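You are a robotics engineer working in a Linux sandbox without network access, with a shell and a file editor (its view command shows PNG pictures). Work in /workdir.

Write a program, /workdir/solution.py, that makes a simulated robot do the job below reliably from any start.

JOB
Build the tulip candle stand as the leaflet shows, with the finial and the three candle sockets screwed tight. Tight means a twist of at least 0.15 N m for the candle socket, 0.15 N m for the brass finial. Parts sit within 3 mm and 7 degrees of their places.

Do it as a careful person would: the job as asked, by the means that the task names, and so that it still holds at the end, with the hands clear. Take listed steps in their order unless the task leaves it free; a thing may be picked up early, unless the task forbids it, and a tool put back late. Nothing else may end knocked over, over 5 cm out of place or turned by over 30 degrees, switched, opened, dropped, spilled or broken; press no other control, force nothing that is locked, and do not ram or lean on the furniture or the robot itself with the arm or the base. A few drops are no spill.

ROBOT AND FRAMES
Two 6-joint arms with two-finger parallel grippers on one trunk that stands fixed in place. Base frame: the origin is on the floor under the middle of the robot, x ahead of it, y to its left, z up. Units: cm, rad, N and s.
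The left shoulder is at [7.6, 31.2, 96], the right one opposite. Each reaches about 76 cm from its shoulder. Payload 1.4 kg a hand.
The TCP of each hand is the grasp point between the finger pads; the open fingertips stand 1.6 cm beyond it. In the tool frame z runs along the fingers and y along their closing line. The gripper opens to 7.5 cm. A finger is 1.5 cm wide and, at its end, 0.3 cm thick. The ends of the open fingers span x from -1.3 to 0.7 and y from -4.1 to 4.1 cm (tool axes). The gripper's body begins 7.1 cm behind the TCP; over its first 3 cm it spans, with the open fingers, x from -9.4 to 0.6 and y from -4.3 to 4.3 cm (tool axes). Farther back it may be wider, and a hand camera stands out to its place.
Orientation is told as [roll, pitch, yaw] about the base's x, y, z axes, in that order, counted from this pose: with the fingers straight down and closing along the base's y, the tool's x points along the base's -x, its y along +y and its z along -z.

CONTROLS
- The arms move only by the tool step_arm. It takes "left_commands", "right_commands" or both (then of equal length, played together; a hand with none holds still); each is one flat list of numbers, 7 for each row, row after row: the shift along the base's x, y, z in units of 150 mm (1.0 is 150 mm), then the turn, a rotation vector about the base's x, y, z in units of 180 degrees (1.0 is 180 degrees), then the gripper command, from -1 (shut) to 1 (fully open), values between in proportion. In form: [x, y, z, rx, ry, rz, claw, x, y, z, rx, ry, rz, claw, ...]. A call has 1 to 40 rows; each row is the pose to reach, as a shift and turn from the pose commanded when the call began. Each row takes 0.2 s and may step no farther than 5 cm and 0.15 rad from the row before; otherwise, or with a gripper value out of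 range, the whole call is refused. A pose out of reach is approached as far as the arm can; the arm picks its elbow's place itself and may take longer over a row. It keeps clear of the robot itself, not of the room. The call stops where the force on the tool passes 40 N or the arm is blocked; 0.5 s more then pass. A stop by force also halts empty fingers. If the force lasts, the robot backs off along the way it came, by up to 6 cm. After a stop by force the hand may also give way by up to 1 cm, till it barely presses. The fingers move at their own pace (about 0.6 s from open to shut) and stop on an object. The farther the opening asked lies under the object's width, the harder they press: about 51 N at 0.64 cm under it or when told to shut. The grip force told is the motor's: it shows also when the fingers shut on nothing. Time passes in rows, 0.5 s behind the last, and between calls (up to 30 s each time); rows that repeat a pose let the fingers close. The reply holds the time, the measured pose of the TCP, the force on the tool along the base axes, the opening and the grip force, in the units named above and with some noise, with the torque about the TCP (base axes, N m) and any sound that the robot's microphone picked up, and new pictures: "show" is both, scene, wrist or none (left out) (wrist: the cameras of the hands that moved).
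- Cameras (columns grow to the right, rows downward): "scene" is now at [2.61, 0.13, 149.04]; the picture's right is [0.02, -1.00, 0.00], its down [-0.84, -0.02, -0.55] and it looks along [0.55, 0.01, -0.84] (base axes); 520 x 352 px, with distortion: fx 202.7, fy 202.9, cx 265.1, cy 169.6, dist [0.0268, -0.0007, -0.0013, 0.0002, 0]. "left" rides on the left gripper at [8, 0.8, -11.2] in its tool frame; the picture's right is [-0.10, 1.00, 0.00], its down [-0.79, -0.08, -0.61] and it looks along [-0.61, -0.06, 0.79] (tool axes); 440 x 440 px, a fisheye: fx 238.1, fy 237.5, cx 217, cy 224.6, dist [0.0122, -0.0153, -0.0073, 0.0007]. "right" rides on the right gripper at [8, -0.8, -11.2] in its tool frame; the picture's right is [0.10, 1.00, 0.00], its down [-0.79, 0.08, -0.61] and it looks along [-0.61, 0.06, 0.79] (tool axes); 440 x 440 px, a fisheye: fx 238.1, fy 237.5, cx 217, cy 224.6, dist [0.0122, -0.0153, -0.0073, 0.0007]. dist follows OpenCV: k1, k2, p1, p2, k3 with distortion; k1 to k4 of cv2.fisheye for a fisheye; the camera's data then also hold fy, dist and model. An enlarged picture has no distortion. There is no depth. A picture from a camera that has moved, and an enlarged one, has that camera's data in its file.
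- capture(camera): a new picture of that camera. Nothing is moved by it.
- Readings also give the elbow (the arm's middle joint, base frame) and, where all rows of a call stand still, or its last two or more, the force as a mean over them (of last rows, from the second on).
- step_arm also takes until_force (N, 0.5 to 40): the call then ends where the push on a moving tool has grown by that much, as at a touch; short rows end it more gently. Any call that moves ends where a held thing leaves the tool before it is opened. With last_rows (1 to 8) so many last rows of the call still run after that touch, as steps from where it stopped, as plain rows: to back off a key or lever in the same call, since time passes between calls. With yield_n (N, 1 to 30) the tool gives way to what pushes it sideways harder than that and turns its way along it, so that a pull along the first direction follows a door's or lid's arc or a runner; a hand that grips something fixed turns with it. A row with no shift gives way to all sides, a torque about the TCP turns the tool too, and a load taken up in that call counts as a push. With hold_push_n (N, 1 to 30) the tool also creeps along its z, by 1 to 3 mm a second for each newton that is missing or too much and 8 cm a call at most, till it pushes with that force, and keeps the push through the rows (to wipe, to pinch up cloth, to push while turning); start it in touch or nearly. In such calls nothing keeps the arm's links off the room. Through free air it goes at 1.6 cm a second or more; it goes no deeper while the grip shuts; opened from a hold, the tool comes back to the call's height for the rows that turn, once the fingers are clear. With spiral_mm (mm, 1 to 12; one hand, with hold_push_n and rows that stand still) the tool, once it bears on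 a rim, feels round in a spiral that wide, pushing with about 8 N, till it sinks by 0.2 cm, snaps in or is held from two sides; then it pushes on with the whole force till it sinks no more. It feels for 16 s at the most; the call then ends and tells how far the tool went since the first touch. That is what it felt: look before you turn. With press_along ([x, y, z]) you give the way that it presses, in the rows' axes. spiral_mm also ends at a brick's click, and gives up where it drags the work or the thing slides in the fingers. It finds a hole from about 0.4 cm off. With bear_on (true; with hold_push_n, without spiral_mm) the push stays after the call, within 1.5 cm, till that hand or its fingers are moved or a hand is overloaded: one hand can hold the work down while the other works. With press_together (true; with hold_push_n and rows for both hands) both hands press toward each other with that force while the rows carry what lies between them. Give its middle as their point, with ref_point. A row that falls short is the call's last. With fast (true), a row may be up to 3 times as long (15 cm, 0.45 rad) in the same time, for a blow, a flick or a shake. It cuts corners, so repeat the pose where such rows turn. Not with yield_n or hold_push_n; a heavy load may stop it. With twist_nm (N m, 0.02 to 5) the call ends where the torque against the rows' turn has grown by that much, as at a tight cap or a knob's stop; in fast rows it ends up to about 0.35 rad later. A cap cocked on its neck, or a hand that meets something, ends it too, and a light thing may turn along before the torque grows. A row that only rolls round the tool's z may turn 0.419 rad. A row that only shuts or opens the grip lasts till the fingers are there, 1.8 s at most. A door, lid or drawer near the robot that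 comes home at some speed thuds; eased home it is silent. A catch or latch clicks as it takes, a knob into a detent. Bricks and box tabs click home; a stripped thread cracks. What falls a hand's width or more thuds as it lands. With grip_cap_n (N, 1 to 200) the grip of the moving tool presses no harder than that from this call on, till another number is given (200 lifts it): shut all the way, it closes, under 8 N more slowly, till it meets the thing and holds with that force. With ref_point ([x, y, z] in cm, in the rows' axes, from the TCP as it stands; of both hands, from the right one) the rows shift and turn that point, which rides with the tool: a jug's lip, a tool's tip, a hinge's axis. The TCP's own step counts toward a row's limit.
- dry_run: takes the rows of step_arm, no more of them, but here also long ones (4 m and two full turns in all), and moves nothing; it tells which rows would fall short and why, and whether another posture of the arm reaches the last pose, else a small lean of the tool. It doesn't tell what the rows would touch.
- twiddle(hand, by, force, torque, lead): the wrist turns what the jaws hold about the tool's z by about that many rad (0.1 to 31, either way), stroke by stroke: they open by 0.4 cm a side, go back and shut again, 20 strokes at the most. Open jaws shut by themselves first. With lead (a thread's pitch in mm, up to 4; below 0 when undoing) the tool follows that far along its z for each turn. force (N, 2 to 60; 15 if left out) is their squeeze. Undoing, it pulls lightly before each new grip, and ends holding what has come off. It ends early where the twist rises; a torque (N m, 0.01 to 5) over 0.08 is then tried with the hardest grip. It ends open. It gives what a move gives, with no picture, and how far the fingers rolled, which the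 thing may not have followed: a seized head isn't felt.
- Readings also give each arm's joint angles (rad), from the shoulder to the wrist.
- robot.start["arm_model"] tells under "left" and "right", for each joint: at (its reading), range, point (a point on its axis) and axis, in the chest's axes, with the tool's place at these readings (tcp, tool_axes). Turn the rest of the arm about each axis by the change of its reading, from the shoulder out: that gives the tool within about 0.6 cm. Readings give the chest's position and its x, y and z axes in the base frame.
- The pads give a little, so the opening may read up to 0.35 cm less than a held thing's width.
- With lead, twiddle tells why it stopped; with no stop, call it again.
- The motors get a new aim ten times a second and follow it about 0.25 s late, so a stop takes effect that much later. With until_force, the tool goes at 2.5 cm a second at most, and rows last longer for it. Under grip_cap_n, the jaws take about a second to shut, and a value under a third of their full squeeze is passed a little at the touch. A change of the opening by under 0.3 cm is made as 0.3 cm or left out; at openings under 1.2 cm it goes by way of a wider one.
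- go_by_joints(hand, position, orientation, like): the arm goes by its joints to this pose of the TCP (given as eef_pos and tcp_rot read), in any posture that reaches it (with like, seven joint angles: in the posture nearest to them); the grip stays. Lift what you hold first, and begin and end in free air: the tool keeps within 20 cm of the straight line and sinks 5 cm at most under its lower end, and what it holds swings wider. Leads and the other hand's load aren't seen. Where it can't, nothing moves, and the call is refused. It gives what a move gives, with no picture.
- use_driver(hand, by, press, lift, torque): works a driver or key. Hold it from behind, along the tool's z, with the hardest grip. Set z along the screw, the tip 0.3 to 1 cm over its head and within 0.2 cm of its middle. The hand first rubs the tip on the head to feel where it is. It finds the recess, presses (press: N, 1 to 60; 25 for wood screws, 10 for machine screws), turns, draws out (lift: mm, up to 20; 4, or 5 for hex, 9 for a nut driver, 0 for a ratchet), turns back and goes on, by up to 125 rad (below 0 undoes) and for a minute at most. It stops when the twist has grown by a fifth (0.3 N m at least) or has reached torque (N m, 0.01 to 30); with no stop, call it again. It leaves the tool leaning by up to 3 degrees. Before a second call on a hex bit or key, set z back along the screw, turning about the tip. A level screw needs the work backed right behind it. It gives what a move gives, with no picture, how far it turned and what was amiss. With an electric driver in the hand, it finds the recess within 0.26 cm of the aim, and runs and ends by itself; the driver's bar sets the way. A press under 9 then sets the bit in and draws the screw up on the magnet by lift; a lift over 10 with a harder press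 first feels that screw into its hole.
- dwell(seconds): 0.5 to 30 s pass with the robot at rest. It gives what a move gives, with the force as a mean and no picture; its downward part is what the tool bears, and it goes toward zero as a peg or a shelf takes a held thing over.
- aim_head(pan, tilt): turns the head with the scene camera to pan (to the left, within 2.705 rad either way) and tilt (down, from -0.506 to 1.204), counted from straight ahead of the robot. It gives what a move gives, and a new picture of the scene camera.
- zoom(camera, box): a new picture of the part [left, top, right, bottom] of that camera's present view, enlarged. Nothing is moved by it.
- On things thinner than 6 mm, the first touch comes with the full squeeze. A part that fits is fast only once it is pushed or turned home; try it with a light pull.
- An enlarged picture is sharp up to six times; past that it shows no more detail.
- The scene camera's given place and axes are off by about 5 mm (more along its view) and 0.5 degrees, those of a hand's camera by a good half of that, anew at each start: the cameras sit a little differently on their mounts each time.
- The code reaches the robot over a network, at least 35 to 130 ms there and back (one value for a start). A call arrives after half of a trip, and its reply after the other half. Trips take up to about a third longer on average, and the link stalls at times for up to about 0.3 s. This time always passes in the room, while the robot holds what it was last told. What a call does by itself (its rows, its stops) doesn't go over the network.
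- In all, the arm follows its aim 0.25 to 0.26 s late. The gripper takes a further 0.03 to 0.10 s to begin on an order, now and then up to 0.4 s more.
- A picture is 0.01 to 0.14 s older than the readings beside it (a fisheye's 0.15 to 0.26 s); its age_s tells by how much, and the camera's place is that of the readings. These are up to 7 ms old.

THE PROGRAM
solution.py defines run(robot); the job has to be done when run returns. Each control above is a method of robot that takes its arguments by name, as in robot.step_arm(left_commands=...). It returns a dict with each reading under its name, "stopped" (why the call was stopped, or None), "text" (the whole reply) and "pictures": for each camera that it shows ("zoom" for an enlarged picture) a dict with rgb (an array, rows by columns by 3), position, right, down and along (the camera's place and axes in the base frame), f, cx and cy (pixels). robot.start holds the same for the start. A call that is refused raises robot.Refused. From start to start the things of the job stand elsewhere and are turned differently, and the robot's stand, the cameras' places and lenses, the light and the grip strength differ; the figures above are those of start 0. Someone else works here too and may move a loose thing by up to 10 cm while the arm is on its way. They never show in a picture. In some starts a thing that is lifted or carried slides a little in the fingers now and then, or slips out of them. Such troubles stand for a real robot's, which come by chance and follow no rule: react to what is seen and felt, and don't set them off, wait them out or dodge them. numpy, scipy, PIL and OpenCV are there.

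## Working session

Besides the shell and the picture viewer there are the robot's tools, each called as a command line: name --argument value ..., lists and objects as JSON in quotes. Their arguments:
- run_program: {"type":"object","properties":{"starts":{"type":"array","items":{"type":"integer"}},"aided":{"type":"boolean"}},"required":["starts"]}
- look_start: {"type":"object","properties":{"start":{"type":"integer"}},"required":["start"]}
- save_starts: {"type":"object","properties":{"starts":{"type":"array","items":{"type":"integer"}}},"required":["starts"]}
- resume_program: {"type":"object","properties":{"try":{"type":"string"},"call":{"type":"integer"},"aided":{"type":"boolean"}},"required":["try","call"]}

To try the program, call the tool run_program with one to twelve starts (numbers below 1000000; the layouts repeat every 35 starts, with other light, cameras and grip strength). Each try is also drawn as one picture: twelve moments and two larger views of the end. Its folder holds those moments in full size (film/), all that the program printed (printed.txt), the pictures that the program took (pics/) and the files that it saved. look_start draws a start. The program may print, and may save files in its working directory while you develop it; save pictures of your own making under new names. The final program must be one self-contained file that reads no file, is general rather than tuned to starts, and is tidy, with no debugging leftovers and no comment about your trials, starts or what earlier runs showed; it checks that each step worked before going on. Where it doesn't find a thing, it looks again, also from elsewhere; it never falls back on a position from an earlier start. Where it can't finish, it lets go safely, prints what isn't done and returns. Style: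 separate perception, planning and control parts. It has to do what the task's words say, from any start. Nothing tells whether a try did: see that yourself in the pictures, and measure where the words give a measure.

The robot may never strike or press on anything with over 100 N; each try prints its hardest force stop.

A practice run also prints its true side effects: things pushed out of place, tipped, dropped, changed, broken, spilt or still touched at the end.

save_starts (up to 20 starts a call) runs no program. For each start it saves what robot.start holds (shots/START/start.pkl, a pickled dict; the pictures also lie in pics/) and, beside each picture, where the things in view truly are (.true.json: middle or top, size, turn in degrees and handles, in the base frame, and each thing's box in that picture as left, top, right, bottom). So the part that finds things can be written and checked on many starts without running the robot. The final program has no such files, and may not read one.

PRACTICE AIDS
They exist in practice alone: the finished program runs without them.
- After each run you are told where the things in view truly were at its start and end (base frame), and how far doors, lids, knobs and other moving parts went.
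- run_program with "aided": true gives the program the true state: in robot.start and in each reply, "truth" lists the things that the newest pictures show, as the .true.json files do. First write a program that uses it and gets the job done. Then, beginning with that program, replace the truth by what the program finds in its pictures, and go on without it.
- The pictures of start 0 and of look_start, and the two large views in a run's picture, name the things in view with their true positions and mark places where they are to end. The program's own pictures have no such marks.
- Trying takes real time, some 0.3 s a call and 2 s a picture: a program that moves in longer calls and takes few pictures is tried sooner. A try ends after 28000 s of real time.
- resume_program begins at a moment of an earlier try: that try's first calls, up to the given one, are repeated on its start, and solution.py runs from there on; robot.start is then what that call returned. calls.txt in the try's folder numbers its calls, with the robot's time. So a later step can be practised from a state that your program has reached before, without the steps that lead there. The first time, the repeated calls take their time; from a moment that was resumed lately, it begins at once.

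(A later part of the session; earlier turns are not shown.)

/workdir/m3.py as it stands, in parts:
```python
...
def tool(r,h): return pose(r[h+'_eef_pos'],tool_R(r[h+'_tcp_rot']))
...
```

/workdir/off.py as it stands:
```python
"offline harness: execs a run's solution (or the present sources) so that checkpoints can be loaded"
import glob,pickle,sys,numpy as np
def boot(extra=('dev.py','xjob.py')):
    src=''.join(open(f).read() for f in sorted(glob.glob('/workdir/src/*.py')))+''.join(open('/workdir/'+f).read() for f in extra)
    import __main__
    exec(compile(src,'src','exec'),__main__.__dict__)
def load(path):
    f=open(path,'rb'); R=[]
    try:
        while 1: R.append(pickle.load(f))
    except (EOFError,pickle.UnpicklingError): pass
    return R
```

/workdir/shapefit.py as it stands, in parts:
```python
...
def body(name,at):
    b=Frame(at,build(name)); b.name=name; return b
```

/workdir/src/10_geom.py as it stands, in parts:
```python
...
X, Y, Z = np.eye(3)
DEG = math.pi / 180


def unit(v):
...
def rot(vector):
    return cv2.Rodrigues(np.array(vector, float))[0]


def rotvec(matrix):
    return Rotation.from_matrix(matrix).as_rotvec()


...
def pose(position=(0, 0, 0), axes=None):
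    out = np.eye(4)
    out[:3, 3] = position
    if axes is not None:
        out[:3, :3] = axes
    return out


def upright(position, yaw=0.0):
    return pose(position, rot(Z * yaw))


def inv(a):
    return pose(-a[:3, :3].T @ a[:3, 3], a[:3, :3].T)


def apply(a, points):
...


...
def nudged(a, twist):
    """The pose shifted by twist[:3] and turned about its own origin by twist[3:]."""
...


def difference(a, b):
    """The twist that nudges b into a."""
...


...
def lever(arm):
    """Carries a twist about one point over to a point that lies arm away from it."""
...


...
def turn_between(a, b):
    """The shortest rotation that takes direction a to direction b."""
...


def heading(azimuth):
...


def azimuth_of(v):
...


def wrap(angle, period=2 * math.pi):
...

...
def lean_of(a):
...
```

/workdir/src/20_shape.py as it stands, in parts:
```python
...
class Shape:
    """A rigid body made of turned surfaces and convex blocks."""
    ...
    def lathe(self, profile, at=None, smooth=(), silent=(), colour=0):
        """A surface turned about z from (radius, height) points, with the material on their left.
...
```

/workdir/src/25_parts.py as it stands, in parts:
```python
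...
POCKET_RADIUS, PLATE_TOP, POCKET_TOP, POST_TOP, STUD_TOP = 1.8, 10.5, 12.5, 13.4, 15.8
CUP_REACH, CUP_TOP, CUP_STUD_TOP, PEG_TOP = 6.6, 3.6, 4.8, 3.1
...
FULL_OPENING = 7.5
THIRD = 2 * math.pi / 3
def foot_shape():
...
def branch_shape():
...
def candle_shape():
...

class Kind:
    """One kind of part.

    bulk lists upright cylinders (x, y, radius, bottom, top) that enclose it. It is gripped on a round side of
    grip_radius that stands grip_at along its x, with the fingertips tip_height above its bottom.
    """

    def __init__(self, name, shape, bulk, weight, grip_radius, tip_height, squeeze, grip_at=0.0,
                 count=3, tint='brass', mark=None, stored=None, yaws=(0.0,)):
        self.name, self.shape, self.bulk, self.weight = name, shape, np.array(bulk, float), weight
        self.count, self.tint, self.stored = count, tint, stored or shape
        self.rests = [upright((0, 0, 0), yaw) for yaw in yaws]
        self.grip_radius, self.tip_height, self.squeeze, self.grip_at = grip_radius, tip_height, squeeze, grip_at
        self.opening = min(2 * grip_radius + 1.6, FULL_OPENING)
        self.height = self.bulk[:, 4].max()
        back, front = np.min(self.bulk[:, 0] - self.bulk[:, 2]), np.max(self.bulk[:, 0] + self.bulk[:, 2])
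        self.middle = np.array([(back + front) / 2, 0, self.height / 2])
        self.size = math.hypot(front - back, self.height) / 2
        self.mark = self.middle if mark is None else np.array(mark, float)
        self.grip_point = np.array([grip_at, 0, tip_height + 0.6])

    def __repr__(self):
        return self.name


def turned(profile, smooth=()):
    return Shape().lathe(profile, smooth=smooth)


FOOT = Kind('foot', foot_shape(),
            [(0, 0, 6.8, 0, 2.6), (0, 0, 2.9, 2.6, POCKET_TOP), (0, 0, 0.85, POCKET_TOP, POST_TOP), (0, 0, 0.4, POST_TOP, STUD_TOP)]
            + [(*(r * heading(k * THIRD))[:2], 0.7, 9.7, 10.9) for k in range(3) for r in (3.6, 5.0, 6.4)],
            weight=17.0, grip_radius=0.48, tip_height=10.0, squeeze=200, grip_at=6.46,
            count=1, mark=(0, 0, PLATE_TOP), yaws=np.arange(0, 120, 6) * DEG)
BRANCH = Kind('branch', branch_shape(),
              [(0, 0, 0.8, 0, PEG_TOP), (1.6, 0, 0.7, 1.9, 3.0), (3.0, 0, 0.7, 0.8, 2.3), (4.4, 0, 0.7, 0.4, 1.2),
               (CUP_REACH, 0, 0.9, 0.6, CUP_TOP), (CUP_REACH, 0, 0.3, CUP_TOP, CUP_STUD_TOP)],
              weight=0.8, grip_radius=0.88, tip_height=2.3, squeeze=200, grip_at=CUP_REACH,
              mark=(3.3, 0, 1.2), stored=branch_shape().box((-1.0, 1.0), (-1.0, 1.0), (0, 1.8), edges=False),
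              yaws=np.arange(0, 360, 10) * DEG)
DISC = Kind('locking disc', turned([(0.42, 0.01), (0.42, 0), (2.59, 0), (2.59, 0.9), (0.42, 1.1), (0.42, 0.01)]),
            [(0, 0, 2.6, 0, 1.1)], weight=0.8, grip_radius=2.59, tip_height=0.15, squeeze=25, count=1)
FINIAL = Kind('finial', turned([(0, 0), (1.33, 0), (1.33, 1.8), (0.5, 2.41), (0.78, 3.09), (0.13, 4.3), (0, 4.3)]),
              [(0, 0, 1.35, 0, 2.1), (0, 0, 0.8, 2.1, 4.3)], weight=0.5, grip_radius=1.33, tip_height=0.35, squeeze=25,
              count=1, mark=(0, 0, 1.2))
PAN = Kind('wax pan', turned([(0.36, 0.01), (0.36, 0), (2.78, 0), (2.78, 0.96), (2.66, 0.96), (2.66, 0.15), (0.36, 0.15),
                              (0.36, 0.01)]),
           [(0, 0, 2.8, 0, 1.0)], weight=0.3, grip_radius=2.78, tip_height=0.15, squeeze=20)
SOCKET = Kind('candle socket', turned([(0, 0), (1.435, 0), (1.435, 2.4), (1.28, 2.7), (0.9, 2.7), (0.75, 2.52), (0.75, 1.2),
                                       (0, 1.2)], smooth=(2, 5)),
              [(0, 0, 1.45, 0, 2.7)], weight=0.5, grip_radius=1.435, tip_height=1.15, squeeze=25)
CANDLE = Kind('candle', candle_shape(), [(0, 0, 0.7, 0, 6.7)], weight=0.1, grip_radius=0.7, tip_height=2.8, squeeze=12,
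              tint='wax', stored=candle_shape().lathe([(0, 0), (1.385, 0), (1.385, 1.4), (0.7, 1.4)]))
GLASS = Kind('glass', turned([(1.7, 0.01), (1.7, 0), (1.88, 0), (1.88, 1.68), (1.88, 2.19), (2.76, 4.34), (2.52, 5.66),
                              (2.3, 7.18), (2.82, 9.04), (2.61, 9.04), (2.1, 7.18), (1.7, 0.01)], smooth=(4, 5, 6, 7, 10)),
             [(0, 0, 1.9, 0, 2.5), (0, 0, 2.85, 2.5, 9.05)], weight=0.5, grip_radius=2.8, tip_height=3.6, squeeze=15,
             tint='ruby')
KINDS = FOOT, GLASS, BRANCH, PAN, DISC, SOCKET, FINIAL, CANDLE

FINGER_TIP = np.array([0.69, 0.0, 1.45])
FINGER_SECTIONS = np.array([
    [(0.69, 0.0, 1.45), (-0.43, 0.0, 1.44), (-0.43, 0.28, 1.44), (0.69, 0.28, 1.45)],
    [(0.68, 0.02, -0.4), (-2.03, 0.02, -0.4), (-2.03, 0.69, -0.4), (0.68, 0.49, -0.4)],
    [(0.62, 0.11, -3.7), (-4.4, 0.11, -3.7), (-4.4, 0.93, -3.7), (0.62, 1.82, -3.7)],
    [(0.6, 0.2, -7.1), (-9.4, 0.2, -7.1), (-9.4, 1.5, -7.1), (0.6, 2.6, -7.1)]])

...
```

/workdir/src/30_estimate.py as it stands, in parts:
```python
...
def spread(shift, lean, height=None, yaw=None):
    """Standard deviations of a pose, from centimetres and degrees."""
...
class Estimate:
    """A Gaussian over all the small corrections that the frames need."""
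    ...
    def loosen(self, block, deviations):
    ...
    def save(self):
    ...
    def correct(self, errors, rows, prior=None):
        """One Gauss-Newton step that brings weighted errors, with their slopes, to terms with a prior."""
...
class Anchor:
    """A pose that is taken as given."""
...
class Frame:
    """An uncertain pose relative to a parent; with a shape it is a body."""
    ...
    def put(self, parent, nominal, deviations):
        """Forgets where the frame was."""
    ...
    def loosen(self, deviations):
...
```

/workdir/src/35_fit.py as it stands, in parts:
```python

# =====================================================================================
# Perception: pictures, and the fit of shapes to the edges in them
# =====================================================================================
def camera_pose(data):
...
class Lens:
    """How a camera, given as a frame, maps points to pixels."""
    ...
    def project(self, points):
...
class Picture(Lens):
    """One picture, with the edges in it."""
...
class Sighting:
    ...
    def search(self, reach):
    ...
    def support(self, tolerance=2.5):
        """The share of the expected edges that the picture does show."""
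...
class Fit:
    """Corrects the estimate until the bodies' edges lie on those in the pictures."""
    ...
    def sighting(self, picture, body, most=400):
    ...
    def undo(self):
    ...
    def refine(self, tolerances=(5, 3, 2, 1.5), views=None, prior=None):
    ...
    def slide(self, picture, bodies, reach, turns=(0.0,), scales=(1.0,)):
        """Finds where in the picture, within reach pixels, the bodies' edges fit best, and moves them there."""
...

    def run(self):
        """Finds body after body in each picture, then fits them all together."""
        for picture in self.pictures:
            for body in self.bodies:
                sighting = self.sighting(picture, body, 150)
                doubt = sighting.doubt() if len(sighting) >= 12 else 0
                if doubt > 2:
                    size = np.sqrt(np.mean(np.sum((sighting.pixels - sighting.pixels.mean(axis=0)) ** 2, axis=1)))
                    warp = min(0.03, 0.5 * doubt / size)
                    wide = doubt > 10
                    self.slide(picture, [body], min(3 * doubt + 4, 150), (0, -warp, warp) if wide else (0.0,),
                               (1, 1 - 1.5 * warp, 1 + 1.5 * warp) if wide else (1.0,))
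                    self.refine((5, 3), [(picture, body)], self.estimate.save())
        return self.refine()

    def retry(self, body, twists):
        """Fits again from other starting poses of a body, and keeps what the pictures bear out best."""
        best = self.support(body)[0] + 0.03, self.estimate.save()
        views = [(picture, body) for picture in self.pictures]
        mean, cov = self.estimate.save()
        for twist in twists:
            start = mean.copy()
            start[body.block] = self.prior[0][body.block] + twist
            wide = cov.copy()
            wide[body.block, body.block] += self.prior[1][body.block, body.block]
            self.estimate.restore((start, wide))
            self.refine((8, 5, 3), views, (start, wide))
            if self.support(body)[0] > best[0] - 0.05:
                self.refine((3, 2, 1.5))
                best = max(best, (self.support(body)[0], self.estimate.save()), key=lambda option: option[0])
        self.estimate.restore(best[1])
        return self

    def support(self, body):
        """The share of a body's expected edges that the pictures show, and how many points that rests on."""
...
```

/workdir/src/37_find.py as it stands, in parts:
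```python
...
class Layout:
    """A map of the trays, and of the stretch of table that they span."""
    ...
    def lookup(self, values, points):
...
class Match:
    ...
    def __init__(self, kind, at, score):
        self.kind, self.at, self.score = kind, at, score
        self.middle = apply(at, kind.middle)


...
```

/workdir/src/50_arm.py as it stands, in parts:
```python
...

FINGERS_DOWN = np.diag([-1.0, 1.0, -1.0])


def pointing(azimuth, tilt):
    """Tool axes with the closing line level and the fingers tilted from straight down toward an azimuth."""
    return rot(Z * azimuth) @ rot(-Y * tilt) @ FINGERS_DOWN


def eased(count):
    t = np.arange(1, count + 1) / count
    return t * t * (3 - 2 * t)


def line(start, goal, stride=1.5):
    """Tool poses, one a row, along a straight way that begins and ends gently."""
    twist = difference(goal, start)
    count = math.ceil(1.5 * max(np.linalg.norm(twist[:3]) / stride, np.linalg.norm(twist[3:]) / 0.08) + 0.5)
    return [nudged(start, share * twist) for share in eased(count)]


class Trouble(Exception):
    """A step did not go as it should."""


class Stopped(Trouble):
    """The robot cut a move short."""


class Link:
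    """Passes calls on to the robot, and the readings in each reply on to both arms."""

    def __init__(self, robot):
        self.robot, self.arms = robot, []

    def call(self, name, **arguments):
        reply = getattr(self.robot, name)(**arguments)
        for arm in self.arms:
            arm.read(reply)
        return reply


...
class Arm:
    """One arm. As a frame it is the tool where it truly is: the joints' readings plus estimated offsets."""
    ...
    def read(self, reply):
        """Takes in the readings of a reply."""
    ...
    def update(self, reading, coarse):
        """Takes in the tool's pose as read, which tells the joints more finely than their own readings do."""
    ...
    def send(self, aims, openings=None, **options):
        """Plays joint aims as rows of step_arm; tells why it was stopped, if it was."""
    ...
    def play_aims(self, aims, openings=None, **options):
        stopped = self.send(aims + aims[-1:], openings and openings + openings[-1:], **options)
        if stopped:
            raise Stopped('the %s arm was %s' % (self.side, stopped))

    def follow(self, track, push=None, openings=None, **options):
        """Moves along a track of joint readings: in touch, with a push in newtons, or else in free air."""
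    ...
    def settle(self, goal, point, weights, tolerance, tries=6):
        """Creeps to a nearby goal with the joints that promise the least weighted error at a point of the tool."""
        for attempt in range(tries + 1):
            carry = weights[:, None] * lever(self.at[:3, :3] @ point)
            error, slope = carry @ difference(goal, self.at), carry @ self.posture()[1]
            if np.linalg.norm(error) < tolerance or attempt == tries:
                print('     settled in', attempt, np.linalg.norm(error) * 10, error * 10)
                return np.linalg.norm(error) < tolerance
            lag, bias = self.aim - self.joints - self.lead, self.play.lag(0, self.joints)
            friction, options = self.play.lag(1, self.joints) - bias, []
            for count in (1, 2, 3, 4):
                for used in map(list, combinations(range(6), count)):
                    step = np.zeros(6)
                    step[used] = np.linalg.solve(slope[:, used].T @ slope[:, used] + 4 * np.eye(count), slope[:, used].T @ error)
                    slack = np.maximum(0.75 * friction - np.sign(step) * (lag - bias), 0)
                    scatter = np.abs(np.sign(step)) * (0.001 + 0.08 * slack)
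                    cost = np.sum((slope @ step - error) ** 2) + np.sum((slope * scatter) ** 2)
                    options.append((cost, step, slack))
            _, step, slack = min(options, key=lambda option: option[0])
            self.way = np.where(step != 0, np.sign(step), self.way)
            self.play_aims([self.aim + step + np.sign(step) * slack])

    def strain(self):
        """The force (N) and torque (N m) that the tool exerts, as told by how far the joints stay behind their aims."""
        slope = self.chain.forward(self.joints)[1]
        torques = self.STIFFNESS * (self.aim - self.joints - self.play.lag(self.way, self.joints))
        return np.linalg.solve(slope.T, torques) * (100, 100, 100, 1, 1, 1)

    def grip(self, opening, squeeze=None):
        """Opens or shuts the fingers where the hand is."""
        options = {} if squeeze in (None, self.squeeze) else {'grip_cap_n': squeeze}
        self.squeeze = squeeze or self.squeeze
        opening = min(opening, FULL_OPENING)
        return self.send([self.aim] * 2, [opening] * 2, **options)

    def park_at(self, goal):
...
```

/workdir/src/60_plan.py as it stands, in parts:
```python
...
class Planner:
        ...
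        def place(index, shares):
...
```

```bash
cd /workdir; cp -r src old/src_a; git mv 2>/dev/null; mv src/60_plan.py src/50_plan.py.tmp; mv src/50_arm.py src/60_arm.py; mv src/50_plan.py.tmp src/50_plan.py
python - <<'EOF'
import re
def sub(path, old, new, count=1):
    s=open(path).read()
    assert old in s, (path, old)
    open(path,'w').write(s.replace(old,new,count))
# ---- geometry / common
s=open('src/60_arm.py').read()
a=s.index("FINGERS_DOWN = "); b=s.index("class Link:")
s=s[:a]+s[b:]
open('src/60_arm.py','w').write(s)
g=open('src/10_geom.py').read()
g=g.replace('''DEG = math.pi / 180
''','''DEG = math.pi / 180
FINGERS_DOWN = np.diag([-1.0, 1.0, -1.0])
''').replace('''# =====================================================================================
# Geometry''','''
class Trouble(Exception):
    """A step did not go as it should."""


# =====================================================================================
# Geometry''')
g=g.rstrip('\n')+'''


def pointing(azimuth, tilt):
    """Tool axes with the closing line level and the fingers tilted from straight down toward an azimuth."""
    return rot(Z * azimuth) @ rot(-Y * tilt) @ FINGERS_DOWN


def attitude(tool):
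    """The azimuth and the tilt in which a tool is pointing."""
    return azimuth_of(tool[:3, 1]) - math.pi / 2, math.pi - lean_of(tool)


def eased(count):
    t = np.arange(1, count + 1) / count
    return t * t * (3 - 2 * t)


def line(start, goal, stride=1.5):
    """Tool poses, one a row, along a straight way that begins and ends gently."""
    twist = difference(goal, start)
    count = math.ceil(1.5 * max(np.linalg.norm(twist[:3]) / stride, np.linalg.norm(twist[3:]) / 0.08) + 0.5)
    return [nudged(start, share * twist) for share in eased(count)]

'''
open('src/10_geom.py','w').write(g)

# ---- parts
s=open('src/25_parts.py').read()
a=s.index("class Kind:"); b=s.index("FINGER_TIP =")
s=s[:a]+'''def turned(profile, smooth=()):
    return Shape().lathe(profile, smooth=smooth)


class Kind:
    """One kind of part.

    bulk lists upright cylinders (x, y, radius, bottom, top) that enclose it. It is gripped on a round side of
    grip_radius that stands grip_at along its x, with the fingertips tip_height above its bottom. stored is its shape
    together with its holder. A search for it begins where its tint shows, taken as the point mark, and must score likeness.
    """

    def __init__(self, name, shape, bulk, weight, grip_radius, tip_height, squeeze, likeness, grip_at=0.0,
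                 count=3, tint='brass', mark=None, stored=None, yaws=(0.0,), screws=False):
        self.name, self.shape, self.bulk, self.weight = name, shape, np.array(bulk, float), weight
        self.count, self.tint, self.stored, self.likeness = count, tint, stored or shape, likeness
        self.rests, self.round, self.screws = [upright((0, 0, 0), yaw) for yaw in yaws], len(yaws) == 1, screws
        self.grip_radius, self.tip_height, self.squeeze, self.grip_at = grip_radius, tip_height, squeeze, grip_at
        self.opening = min(2 * grip_radius + 1.6, FULL_OPENING)
        self.height = self.bulk[:, 4].max()
        self.lift = max(3.5, self.height - tip_height + 0.6)
        back, front = np.min(self.bulk[:, 0] - self.bulk[:, 2]), np.max(self.bulk[:, 0] + self.bulk[:, 2])
        self.middle = np.array([(back + front) / 2, 0, self.height / 2])
        self.size = math.hypot(front - back, self.height) / 2
        self.mark = self.middle if mark is None else np.array(mark, float)
        self.grip_point = np.array([grip_at, 0, tip_height + 0.6])

    def __repr__(self):
        return self.name


FOOT = Kind('foot', foot_shape(),
            [(0, 0, 6.8, 0, 2.6), (0, 0, 2.9, 2.6, POCKET_TOP), (0, 0, 0.85, POCKET_TOP, POST_TOP),
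             (0, 0, 0.4, POST_TOP, STUD_TOP)]
            + [(*(r * heading(k * THIRD))[:2], 0.7, 9.7, 10.9) for k in range(3) for r in (3.6, 5.0, 6.4)],
            weight=17.0, grip_radius=0.48, tip_height=10.0, squeeze=200, likeness=0.28, grip_at=6.46,
            count=1, mark=(0, 0, PLATE_TOP), yaws=np.arange(0, 120, 6) * DEG)
BRANCH = Kind('branch', branch_shape(),
              [(0, 0, 0.8, 0, PEG_TOP), (1.6, 0, 0.7, 1.9, 3.0), (3.0, 0, 0.7, 0.8, 2.3), (4.4, 0, 0.7, 0.4, 1.2),
               (CUP_REACH, 0, 0.9, 0.6, CUP_TOP), (CUP_REACH, 0, 0.3, CUP_TOP, CUP_STUD_TOP)],
              weight=0.8, grip_radius=0.88, tip_height=2.3, squeeze=200, likeness=0.33, grip_at=CUP_REACH,
              mark=(3.3, 0, 1.2), stored=branch_shape().box((-1.0, 1.0), (-1.0, 1.0), (0, 1.8), edges=False),
              yaws=np.arange(0, 360, 10) * DEG)
DISC = Kind('locking disc', turned([(0.42, 0.01), (0.42, 0), (2.59, 0), (2.59, 0.9), (0.42, 1.1), (0.42, 0.01)]),
            [(0, 0, 2.6, 0, 1.1)], weight=0.8, grip_radius=2.59, tip_height=0.15, squeeze=25, likeness=0.55, count=1)
FINIAL = Kind('finial', turned([(0, 0), (1.33, 0), (1.33, 1.8), (0.5, 2.41), (0.78, 3.09), (0.13, 4.3), (0, 4.3)]),
              [(0, 0, 1.35, 0, 2.1), (0, 0, 0.8, 2.1, 4.3)], weight=0.5, grip_radius=1.33, tip_height=0.35, squeeze=25,
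              likeness=0.45, count=1, mark=(0, 0, 1.2), screws=True)
PAN = Kind('wax pan', turned([(0.36, 0.01), (0.36, 0), (2.78, 0), (2.78, 0.96), (2.66, 0.96), (2.66, 0.15), (0.36, 0.15),
                              (0.36, 0.01)]),
           [(0, 0, 2.8, 0, 1.0)], weight=0.3, grip_radius=2.78, tip_height=0.15, squeeze=20, likeness=0.5)
SOCKET = Kind('candle socket', turned([(0, 0), (1.435, 0), (1.435, 2.4), (1.28, 2.7), (0.9, 2.7), (0.75, 2.52), (0.75, 1.2),
                                       (0, 1.2)], smooth=(2, 5)),
              [(0, 0, 1.45, 0, 2.7)], weight=0.5, grip_radius=1.435, tip_height=1.15, squeeze=25, likeness=0.6, screws=True)
CANDLE = Kind('candle', candle_shape(), [(0, 0, 0.7, 0, 6.7)], weight=0.1, grip_radius=0.7, tip_height=2.8, squeeze=12,
              likeness=0.38, tint='wax', stored=candle_shape().lathe([(0, 0), (1.385, 0), (1.385, 1.4), (0.7, 1.4)]))
GLASS = Kind('glass', turned([(1.7, 0.01), (1.7, 0), (1.88, 0), (1.88, 1.68), (1.88, 2.19), (2.76, 4.34), (2.52, 5.66),
                              (2.3, 7.18), (2.82, 9.04), (2.61, 9.04), (2.1, 7.18), (1.7, 0.01)], smooth=(4, 5, 6, 7, 10)),
             [(0, 0, 1.9, 0, 2.5), (0, 0, 2.85, 2.5, 9.05)], weight=0.5, grip_radius=2.8, tip_height=3.6, squeeze=15,
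             likeness=0.3, tint='ruby')
SEARCH_ORDER = FOOT, GLASS, BRANCH, PAN, DISC, SOCKET, FINIAL, CANDLE

# The leaflet's steps: the kind, the kind that carries it, its poses on that, and how far above them it begins to enter.
LEAFLET = [
    (BRANCH, FOOT, [upright(POCKET_RADIUS * heading(k * THIRD) + PLATE_TOP * Z, k * THIRD) for k in range(3)], 2.0),
    (DISC, FOOT, [pose((0, 0, 13.6))], 2.2),
    (FINIAL, FOOT, [pose((0, 0, 14.7))], 1.1),
    (PAN, BRANCH, [pose((CUP_REACH, 0, CUP_TOP))], 1.2),
    (SOCKET, BRANCH, [pose((CUP_REACH, 0, CUP_TOP + 0.15))], 1.05),
    (CANDLE, BRANCH, [pose((CUP_REACH, 0, CUP_TOP + 1.35))], 1.5),
    (GLASS, BRANCH, [pose((CUP_REACH, 0, CUP_TOP + 0.15))], 7.9)]

'''+s[b:]
open('src/25_parts.py','w').write(s)

# ---- fit
s=open('src/35_fit.py').read()
a=s.index("    def run(self):"); b=s.index("    def retry(self")
s=s[:a]+'''    def seek(self, picture, bodies):
        """Finds bodies, all together, in a picture in which they are too uncertain to be refined at once."""
        sightings = [s for s in (self.sighting(picture, body, 150) for body in bodies) if len(s) >= 12]
        doubt = np.median([s.doubt() for s in sightings]) if sightings else 0
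        if doubt > 2:
            bodies, pixels = [s.body for s in sightings], np.vstack([s.pixels for s in sightings])
            warp = min(0.03, 0.5 * doubt / np.sqrt(np.sum(pixels.var(axis=0))))
            wide = doubt > 10
            self.slide(picture, bodies, min(3 * doubt + 4, 150), (0, -warp, warp) if wide else (0.0,),
                       (1, 1 - 1.5 * warp, 1 + 1.5 * warp) if wide else (1.0,))
            self.refine((5, 3), [(picture, body) for body in bodies], self.estimate.save())

    def run(self, groups):
        """Finds group after group of bodies in each picture, then fits them all together."""
        for picture in self.pictures:
            for group in groups:
                self.seek(picture, group)
        return self.refine()

'''+s[b:]
open('src/35_fit.py','w').write(s)
sub('src/37_find.py','''        self.middle = apply(at, kind.middle)
''','''
    def gap(self, part):
        """How far, seen from above, it lies from a part."""
        mine, other = (apply(thing.at, np.c_[thing.kind.bulk[:, :2], thing.kind.bulk[:, 3:].mean(axis=1)])[:, :2]
                       for thing in (self, part))
        apart = np.linalg.norm(mine[:, None] - other, axis=2) - self.kind.bulk[:, 2:3] - part.kind.bulk[:, 2]
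        return apart.min()
''')

# ---- arm
sub('src/60_arm.py',"                print('     settled in', attempt, np.linalg.norm(error) * 10, error * 10)\n","")
sub('src/60_arm.py',"        reply = getattr(self.robot, name)(**arguments)\n","""        try:
            reply = getattr(self.robot, name)(**arguments)
        except self.robot.Refused as refusal:
            raise Trouble('the robot refused %s: %s' % (name, refusal)) from None
""")
sub('src/60_arm.py',"raise Stopped('the %s arm was %s' % (self.side, stopped))","raise Trouble('the %s arm stopped: %s' % (self.side, stopped))")
s=open('src/60_arm.py').read()
a=s.index("    def strain(self):"); b=s.index("    def grip(self")
s=s[:a]+'''    def bear(self, push):
        """Exerts a push where the hand is."""
        self.follow([self.joints] * 3, push)

'''+s[b:]
s=s.replace("        return self.send([self.aim] * 2, [opening] * 2, **options)\n","""        self.play_aims([self.aim], [opening], **options)

    def grips(self, kind):
        """Whether the fingers are shut on something as wide as a kind of part."""
        return self.opening == 0 and abs(self.width + 0.08 - 2 * kind.grip_radius) < 0.35
""")
open('src/60_arm.py','w').write(s)
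EOF
cat > src/40_eyes.py <<'EOF'

# =====================================================================================
# Perception: looking at the parts
# =====================================================================================

CLEAR = 0.33


class Part(Frame):
    """A part of the stand. Its parent is the table, the hand that holds it or the part that it sits on."""

    def __init__(self, kind, table):
        super().__init__(table, np.eye(4), np.zeros(6), kind.stored)
        self.kind, self.seat = kind, None

    @property
    def middle(self):
        return apply(self.at, self.kind.middle)

    def pivots(self, angles):
        """Twists that swing the held part between the pads."""
        grip = self.local[:3, :3] @ self.kind.grip_point
        return [np.r_[grip - rot(Y * angle) @ grip, Y * angle] for angle in angles]

    def allow_slip(self, shift, swing):
        """Lets the held part have slid along the pads and swung between them."""
        twist = self.pivots([1e-3])[0] * 1e3 * swing
        self.loosen(np.r_[shift, 0.01, shift, np.array([0.3, 0.1, 0.3]) * DEG])
        self.estimate.cov[self.block, self.block] += np.outer(twist, twist)

    def centre_in_hand(self):
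        """Takes into account that the pads hold the gripped axis midway between them and along their faces."""
        for _ in range(2):
            local = self.local
            reach, axis = local[:3, :3] @ self.kind.grip_point, local[:3, 2]
            rows = np.zeros((2, len(self.estimate.mean)))
            rows[0, self.block] = lever(reach)[1] / 0.025
            rows[1, self.block] = np.r_[0, 0, 0, np.cross(axis, Y)] / (0.7 * DEG)
            self.estimate.correct(np.array([(local[1, 3] + reach[1]) / 0.025, axis[1] / (0.7 * DEG)]), rows)


class Seat:
    """Where a kind of part belongs on another part, and how far above that it begins to enter."""

    def __init__(self, kind, parent, local, entry):
        self.kind, self.parent, self.local, self.entry = kind, parent, local, entry
        self.part, self.done = None, False

    @property
    def at(self):
        return self.parent.at @ self.local

    def miss(self, part):
        """The twist by which a part is off this seat, in the seat's axes; a round part has no turn to be off by."""
        relative = inv(self.at) @ part.at
        turn = turn_between(Z, relative[:3, 2]) if part.kind.round else relative[:3, :3]
        return np.r_[relative[:3, 3], rotvec(turn)]

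    def holds(self, part, rise=0.0):
        """Whether a part is seen to sit here, at most a rise too high."""
        miss = self.miss(part)
        return np.hypot(*miss[:2]) < 0.32 and miss[2] < rise + 0.22 and np.linalg.norm(miss[3:]) < 6 * DEG

    def fill(self, part):
        if part is not None:
            part.seat = self
        elif self.part is not None:
            self.part.seat, self.done = None, False
        self.part = part


class Eyes:
    """The cameras, and what has been seen with them."""

    def __init__(self, link, estimate, arms):
        self.link, self.estimate, self.arms = link, estimate, arms
        self.table = Frame(Anchor(estimate), upright((0, 0, 74.0)), spread(0, 0.02, 0.4, 0))
        self.lens = link.robot.start['pictures']['scene']
        self.camera = Frame(Anchor(estimate, camera_pose(self.lens)), np.eye(4), spread(0.6, 0.7, 0.9))
        self.parts = []
        self.lost = [Part(kind, self.table) for kind in SEARCH_ORDER for _ in range(kind.count)]
        self.foot, self.layout = self.lost[0], None

    @property
    def level(self):
        return self.table.at[2, 3]

    @property
    def stand(self):
        """The foot and what is mounted on it."""
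        return [part for part in self.parts if part is self.foot or part.seat]

    @property
    def loose(self):
        return [part for part in self.parts if part.parent is self.table and part is not self.foot]

    def near(self, point, radius):
        """The parts at rest that reach into a ball."""
        return [part for part in self.parts
                if part.parent not in self.arms and np.linalg.norm(part.middle - point) < radius + part.kind.size]

    def picture(self, arm, data):
        if arm:
            arm.update(camera_pose(data) @ inv(arm.camera.nominal), arm.joints)
        else:
            self.camera.parent.at = camera_pose(data)
        return Picture(data, (arm or self).camera)

    def whole(self, arm):
        """A picture by an arm's camera or, with None, by the head's."""
        name = arm.side if arm else 'scene'
        return self.picture(arm, self.link.call('capture', camera=name)['pictures'][name])

    def zoom(self, arm, centre, radius):
        """An enlarged picture round a point."""
        owner = arm or self
        whole = Lens(owner.lens, owner.camera)
        pixel = whole.project(centre)[0]
        half = max(radius * whole.focal[0] / np.linalg.norm(centre - owner.camera.at[:3, 3]), whole.size[1] / 12)
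        half = np.minimum(half * whole.size / whole.size[1], whole.size / 2)
        pixel = np.clip(pixel, half, whole.size - half)
        box = [int(round(v)) for v in (*(pixel - half), *(pixel + half))]
        return self.picture(arm, self.link.call('zoom', camera=arm.side if arm else 'scene', box=box)['pictures']['zoom'])

    def fit(self, pictures, bodies):
        """Fits bodies to pictures: first the hands and their loads, then what is at rest, as a whole and one by one."""
        riding = [body for body in bodies if body in self.arms or body.parent in self.arms]
        resting = [body for body in bodies if body not in riding]
        groups = [[body] for body in riding] + [resting] * (len(resting) > 1) + [[body] for body in resting]
        return Fit(self.estimate, pictures, bodies, [*self.arms, *self.parts]).run(groups)

    def look(self, arms, centre, radius):
        """Takes a picture round a point with each of some arms, and fits what is there; the first arm is the one at work."""
        bodies = [arms[0], *filter(None, [arms[0].held]), *self.near(centre, radius)]
        return self.fit([self.zoom(arm, centre, radius) for arm in arms], bodies)

    def map_table(self, pan, tilt):
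        self.layout = Layout(self.picture(None, self.link.call('aim_head', pan=pan, tilt=tilt)['pictures']['scene']), self.level)

    def lose(self, part):
        """Gives up what is known of a part's place."""
        if part.seat:
            part.seat.fill(None)
        self.parts.remove(part)
        self.lost.append(part)

    def lay(self, part, at, doubt):
        """Takes a part to stand on the table or a tray, within some doubt of a pose."""
        ground = float(self.layout.ground(at[:3, 3]))
        unsure = abs(self.layout.lookup(self.layout.on_tray, at[:3, 3])) < 2.5
        part.put(self.table, pose((*at[:2, 3], ground), at[:3, :3]),
                 spread(doubt, 0.2, 0.3 if unsure else 0.03, 0.1 if part.kind.round else 12 * doubt))

    def find(self, pictures, kind):
        """Gives the lost parts of a kind the best free places that the pictures show for it."""
        lost = [part for part in self.lost if part.kind is kind]
        matches = [match for picture in pictures if lost
                   for match in search(picture, kind, kind.rests, self.layout, self.level, self.parts)]
        for match in sorted(matches, key=lambda match: -match.score):
            if lost and match.score > kind.likeness and all(match.gap(other) > -0.3 for other in self.loose):
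                part, at = lost.pop(), match.at
                if part is self.foot:
                    at = at @ upright((0, 0, 0), THIRD * round(wrap(azimuth_of(part.at[:3, 0]) - azimuth_of(at[:3, 0])) / THIRD))
                self.lay(part, at, 0.5)
                self.lost.remove(part)
                self.parts.append(part)

    def search_all(self, pictures):
        """Searches pictures for all lost parts, and keeps those whose edges they bear out."""
        known = list(self.parts)
        for kind in SEARCH_ORDER:
            self.find(pictures, kind)
        found = [part for part in self.parts if part not in known]
        fit = self.fit(pictures, found)
        for part in found:
            if fit.support(part)[0] < CLEAR:
                self.lose(part)

    def survey(self):
        """Finds the stand and all loose parts anew with the head's camera."""
        places = [np.mean(self.layout.trays, axis=0), *self.layout.trays]
        pictures = [self.zoom(None, np.r_[place, self.level + 3], 20) for place in places]
        for part in self.loose:
            self.lose(part)
        if self.foot in self.parts:
            self.foot.loosen(spread(4, 0, 0, 3))
            fit = self.fit(pictures[:1], self.stand)
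            if fit.support(self.foot)[0] < CLEAR:
                fit.undo()
                self.lose(self.foot)
        self.search_all(pictures)
EOF
cat > a7.py <<'EOF'
from off import *; boot(('dev.py',))
import os,time; os.chdir('/workdir/v')
class Fake:
    Refused=ValueError
    def __init__(s,R): s.R=R; s.start=R[0][2]; s.z=[5,4,6]
    def go_by_joints(s,**k): return s.R[1 if k['hand']=='left' else 2][2]
    def aim_head(s,**k): return s.R[3][2]
    def zoom(s,**k): return s.R[s.z.pop(0)][2]
NAMES={'pan': PAN, 'candle': CANDLE, 'glass': GLASS, 'disc': DISC, 'socket': SOCKET, 'finial': FINIAL,'foot':FOOT,'branch':BRANCH}
def errs(eyes,T):
    out=[]
    for t in T:
        kind=NAMES.get(t['name'].split()[-1]); 
        if not kind: continue
        c=np.array(t['centre']); yaw=t['yaw']*DEG
        if kind is BRANCH: c=c-3.46*heading(yaw)
        if kind is FOOT: c=c-0.7*heading(yaw+math.pi/2)
        ps=[p for p in eyes.parts if p.kind is kind]
        if not ps: out.append((kind.name,99,99,0)); continue
        p=min(ps,key=lambda p:np.linalg.norm(p.at[:2,3]-c[:2]))
        out.append((kind.name,*(p.at[:2,3]-c[:2]), wrap(azimuth_of(p.at[:3,0])-yaw)/DEG if kind is BRANCH else wrap(azimuth_of(p.at[:3,0])-yaw-math.pi/2,THIRD)/DEG if kind is FOOT else 0))
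    e=np.array([o[1:] for o in out]); med=np.median(e,0)
    return 'median %s worst %s'%(med[:2],[(o[0],np.array(o[1:])-med) for o in out if np.hypot(*(np.array(o[1:])-med)[:2])>0.6 or abs(o[3])>4])
for k in map(int,sys.argv[1:] or range(10)):
    R=load('/workdir/runs/014_start%d/rec.pkl'%k); est=Estimate(); link=Link(Fake(R)); arms=[Arm(link,s,est) for s in ('left','right')]
    eyes=Eyes(link,est,arms); link.call('go_by_joints',hand='right'); t=time.time()
    eyes.map_table(0,1); eyes.survey(); T=R[3][2]['truth']
    print(k,'%.1fs'%(time.time()-t),'lost',[p.kind for p in eyes.lost],errs(eyes,T))
    for arm,i in zip(arms,(8,10)):
        for a in arms: a.read(R[i-1][2])
        pic=eyes.picture(arm,R[i][2]['pictures'][arm.side]); t=time.time()
        eyes.fit([pic],[arm]+[p for p in eyes.loose if p.at[1,3]*arm.sign>eyes.foot.at[1,3]*arm.sign]); print('   %.1fs'%(time.time()-t),errs(eyes,T))
EOF
python a7.py 2>&1 | cut -c1-330
```

```text
Traceback (most recent call last):
  File "/workdir/a7.py", line 26, in <module>
    eyes=Eyes(link,est,arms); link.call('go_by_joints',hand='right'); t=time.time()
  File "src", line 996, in __init__
NameError: name 'SEARCH_ORDER' is not defined  File "<stdin>", line 177
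    s=s.replace("        return self.send([self.aim] * 2, [opening] * 2, **options)\n","""        self.play_aims([self.aim], [opening], **options)
                                                                                       ^^^^^^^^^^^^^^^^^^^^^^^^^^^^^^^^^^^^^^^^^^^^^^^^^^^^^^^^^^^
SyntaxError: invalid syntax. Perhaps you forgot a comma?
```

```bash
ls -t /tmp/bash_jobs.*/ | head -3; d=$(ls -dt /tmp/bash_jobs.*/*/ | sed -n 2p); ls -la $d; grep -l "LEAFLET" /tmp/bash_jobs.*/*/* 2>/dev/null | head
```

```text
5938f4f53358
total 1228
drwxr-xr-x 10 agent agent   4096 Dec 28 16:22 .
drwxr-xr-x 22 root  root    4096 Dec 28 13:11 ..
drwxr-xr-x  2 agent agent   4096 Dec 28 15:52 __pycache__
-rw-r--r--  1 agent agent   1621 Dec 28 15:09 a1.py
-rw-r--r--  1 agent agent    495 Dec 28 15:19 a2.py
-rw-r--r--  1 agent agent    603 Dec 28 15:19 a3.py
-rw-r--r--  1 agent agent   1172 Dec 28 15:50 a4.py
-rw-r--r--  1 agent agent   1404 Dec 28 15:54 a5.py
-rw-r--r--  1 agent agent   1035 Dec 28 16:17 a6.py
-rw-r--r--  1 agent agent   2020 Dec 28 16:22 a7.py
-rw-r--r--  1 agent agent   3348 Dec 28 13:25 base0.py
-rw-r--r--  1 agent agent   1149 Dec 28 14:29 c1.py
-rw-r--r--  1 agent agent   2323 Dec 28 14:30 c2.py
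-rw-r--r--  1 agent agent 888627 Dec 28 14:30 calib.pkl
-rw-r--r--  1 agent agent    922 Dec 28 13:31 cams.pkl
-rw-r--r--  1 agent agent   4282 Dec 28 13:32 cams2.pkl
-rw-r--r--  1 agent agent   6445 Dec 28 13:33 cams3.pkl
-rw-r--r--  1 agent agent   4859 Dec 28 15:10 dev.py
-rw-r--r--  1 agent agent   1046 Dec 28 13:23 e1.py
-rw-r--r--  1 agent agent   1447 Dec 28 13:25 e2.py
-rw-r--r--  1 agent agent    804 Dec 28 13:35 e3.py
-rw-r--r--  1 agent agent   1148 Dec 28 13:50 e4.py
-rw-r--r--  1 agent agent   1983 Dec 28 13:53 e5.py
-rw-r--r--  1 agent agent   1382 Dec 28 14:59 fr.py
-rw-r--r--  1 agent agent   2027 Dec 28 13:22 kin.py
-rw-r--r--  1 agent agent   1529 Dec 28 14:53 lib.py
-rw-r--r--  1 agent agent   1112 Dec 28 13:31 m1.py
-rw-r--r--  1 agent agent   2473 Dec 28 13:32 m2.py
-rw-r--r--  1 agent agent   3318 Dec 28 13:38 m3.py
-rwxr-xr-x  1 agent agent    186 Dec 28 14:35 mk.sh
-rw-r--r--  1 agent agent   6149 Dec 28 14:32 models.py
-rw-r--r--  1 agent agent    575 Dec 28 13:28 mont.py
-rw-r--r--  1 agent agent    538 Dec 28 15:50 off.py
drwxr-xr-x  4 agent agent   4096 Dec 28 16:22 old
-rw-r--r--  1 agent agent   3131 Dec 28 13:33 par.json
drwxr-xr-x  2 agent agent   4096 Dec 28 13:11 pics
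drwxr-xr-x 35 agent agent   4096 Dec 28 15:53 runs
-rw-r--r--  1 agent agent   2662 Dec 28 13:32 shapefit.py
drwxr-xr-x 22 agent agent   4096 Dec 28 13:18 shots
-rw-r--r--  1 agent agent  88992 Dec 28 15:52 solution.py
drwxr-xr-x  2 agent agent   4096 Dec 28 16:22 src
drwxr-xr-x  3 agent agent   4096 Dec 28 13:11 start0
-rw-r--r--  1 agent agent    836 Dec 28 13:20 t1.py
-rw-r--r--  1 agent agent    645 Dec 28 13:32 t2.py
-rw-r--r--  1 agent agent   1112 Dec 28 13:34 t3.py
-rw-r--r--  1 agent agent   1054 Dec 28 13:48 t4.py
-rw-r--r--  1 agent agent    791 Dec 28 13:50 t5.py
-rw-r--r--  1 agent agent    625 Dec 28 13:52 t6.py
-rw-r--r--  1 agent agent    764 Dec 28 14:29 t7.py
-rw-r--r--  1 agent agent    630 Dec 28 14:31 t8.py
-rw-r--r--  1 agent agent    589 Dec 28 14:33 t9.py
drwxr-xr-x  2 agent agent   4096 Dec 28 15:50 v
-rw-r--r--  1 agent agent    647 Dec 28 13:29 view.py
-rw-r--r--  1 agent agent   6303 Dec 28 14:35 x1.py
-rw-r--r--  1 agent agent   9602 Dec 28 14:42 x2.py
-rw-r--r--  1 agent agent   2472 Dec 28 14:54 x3.py
-rw-r--r--  1 agent agent   3144 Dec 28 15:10 x4.py
-rw-r--r--  1 agent agent    630 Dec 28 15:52 x5.py
-rw-r--r--  1 agent agent  13097 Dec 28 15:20 xjob.py
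```

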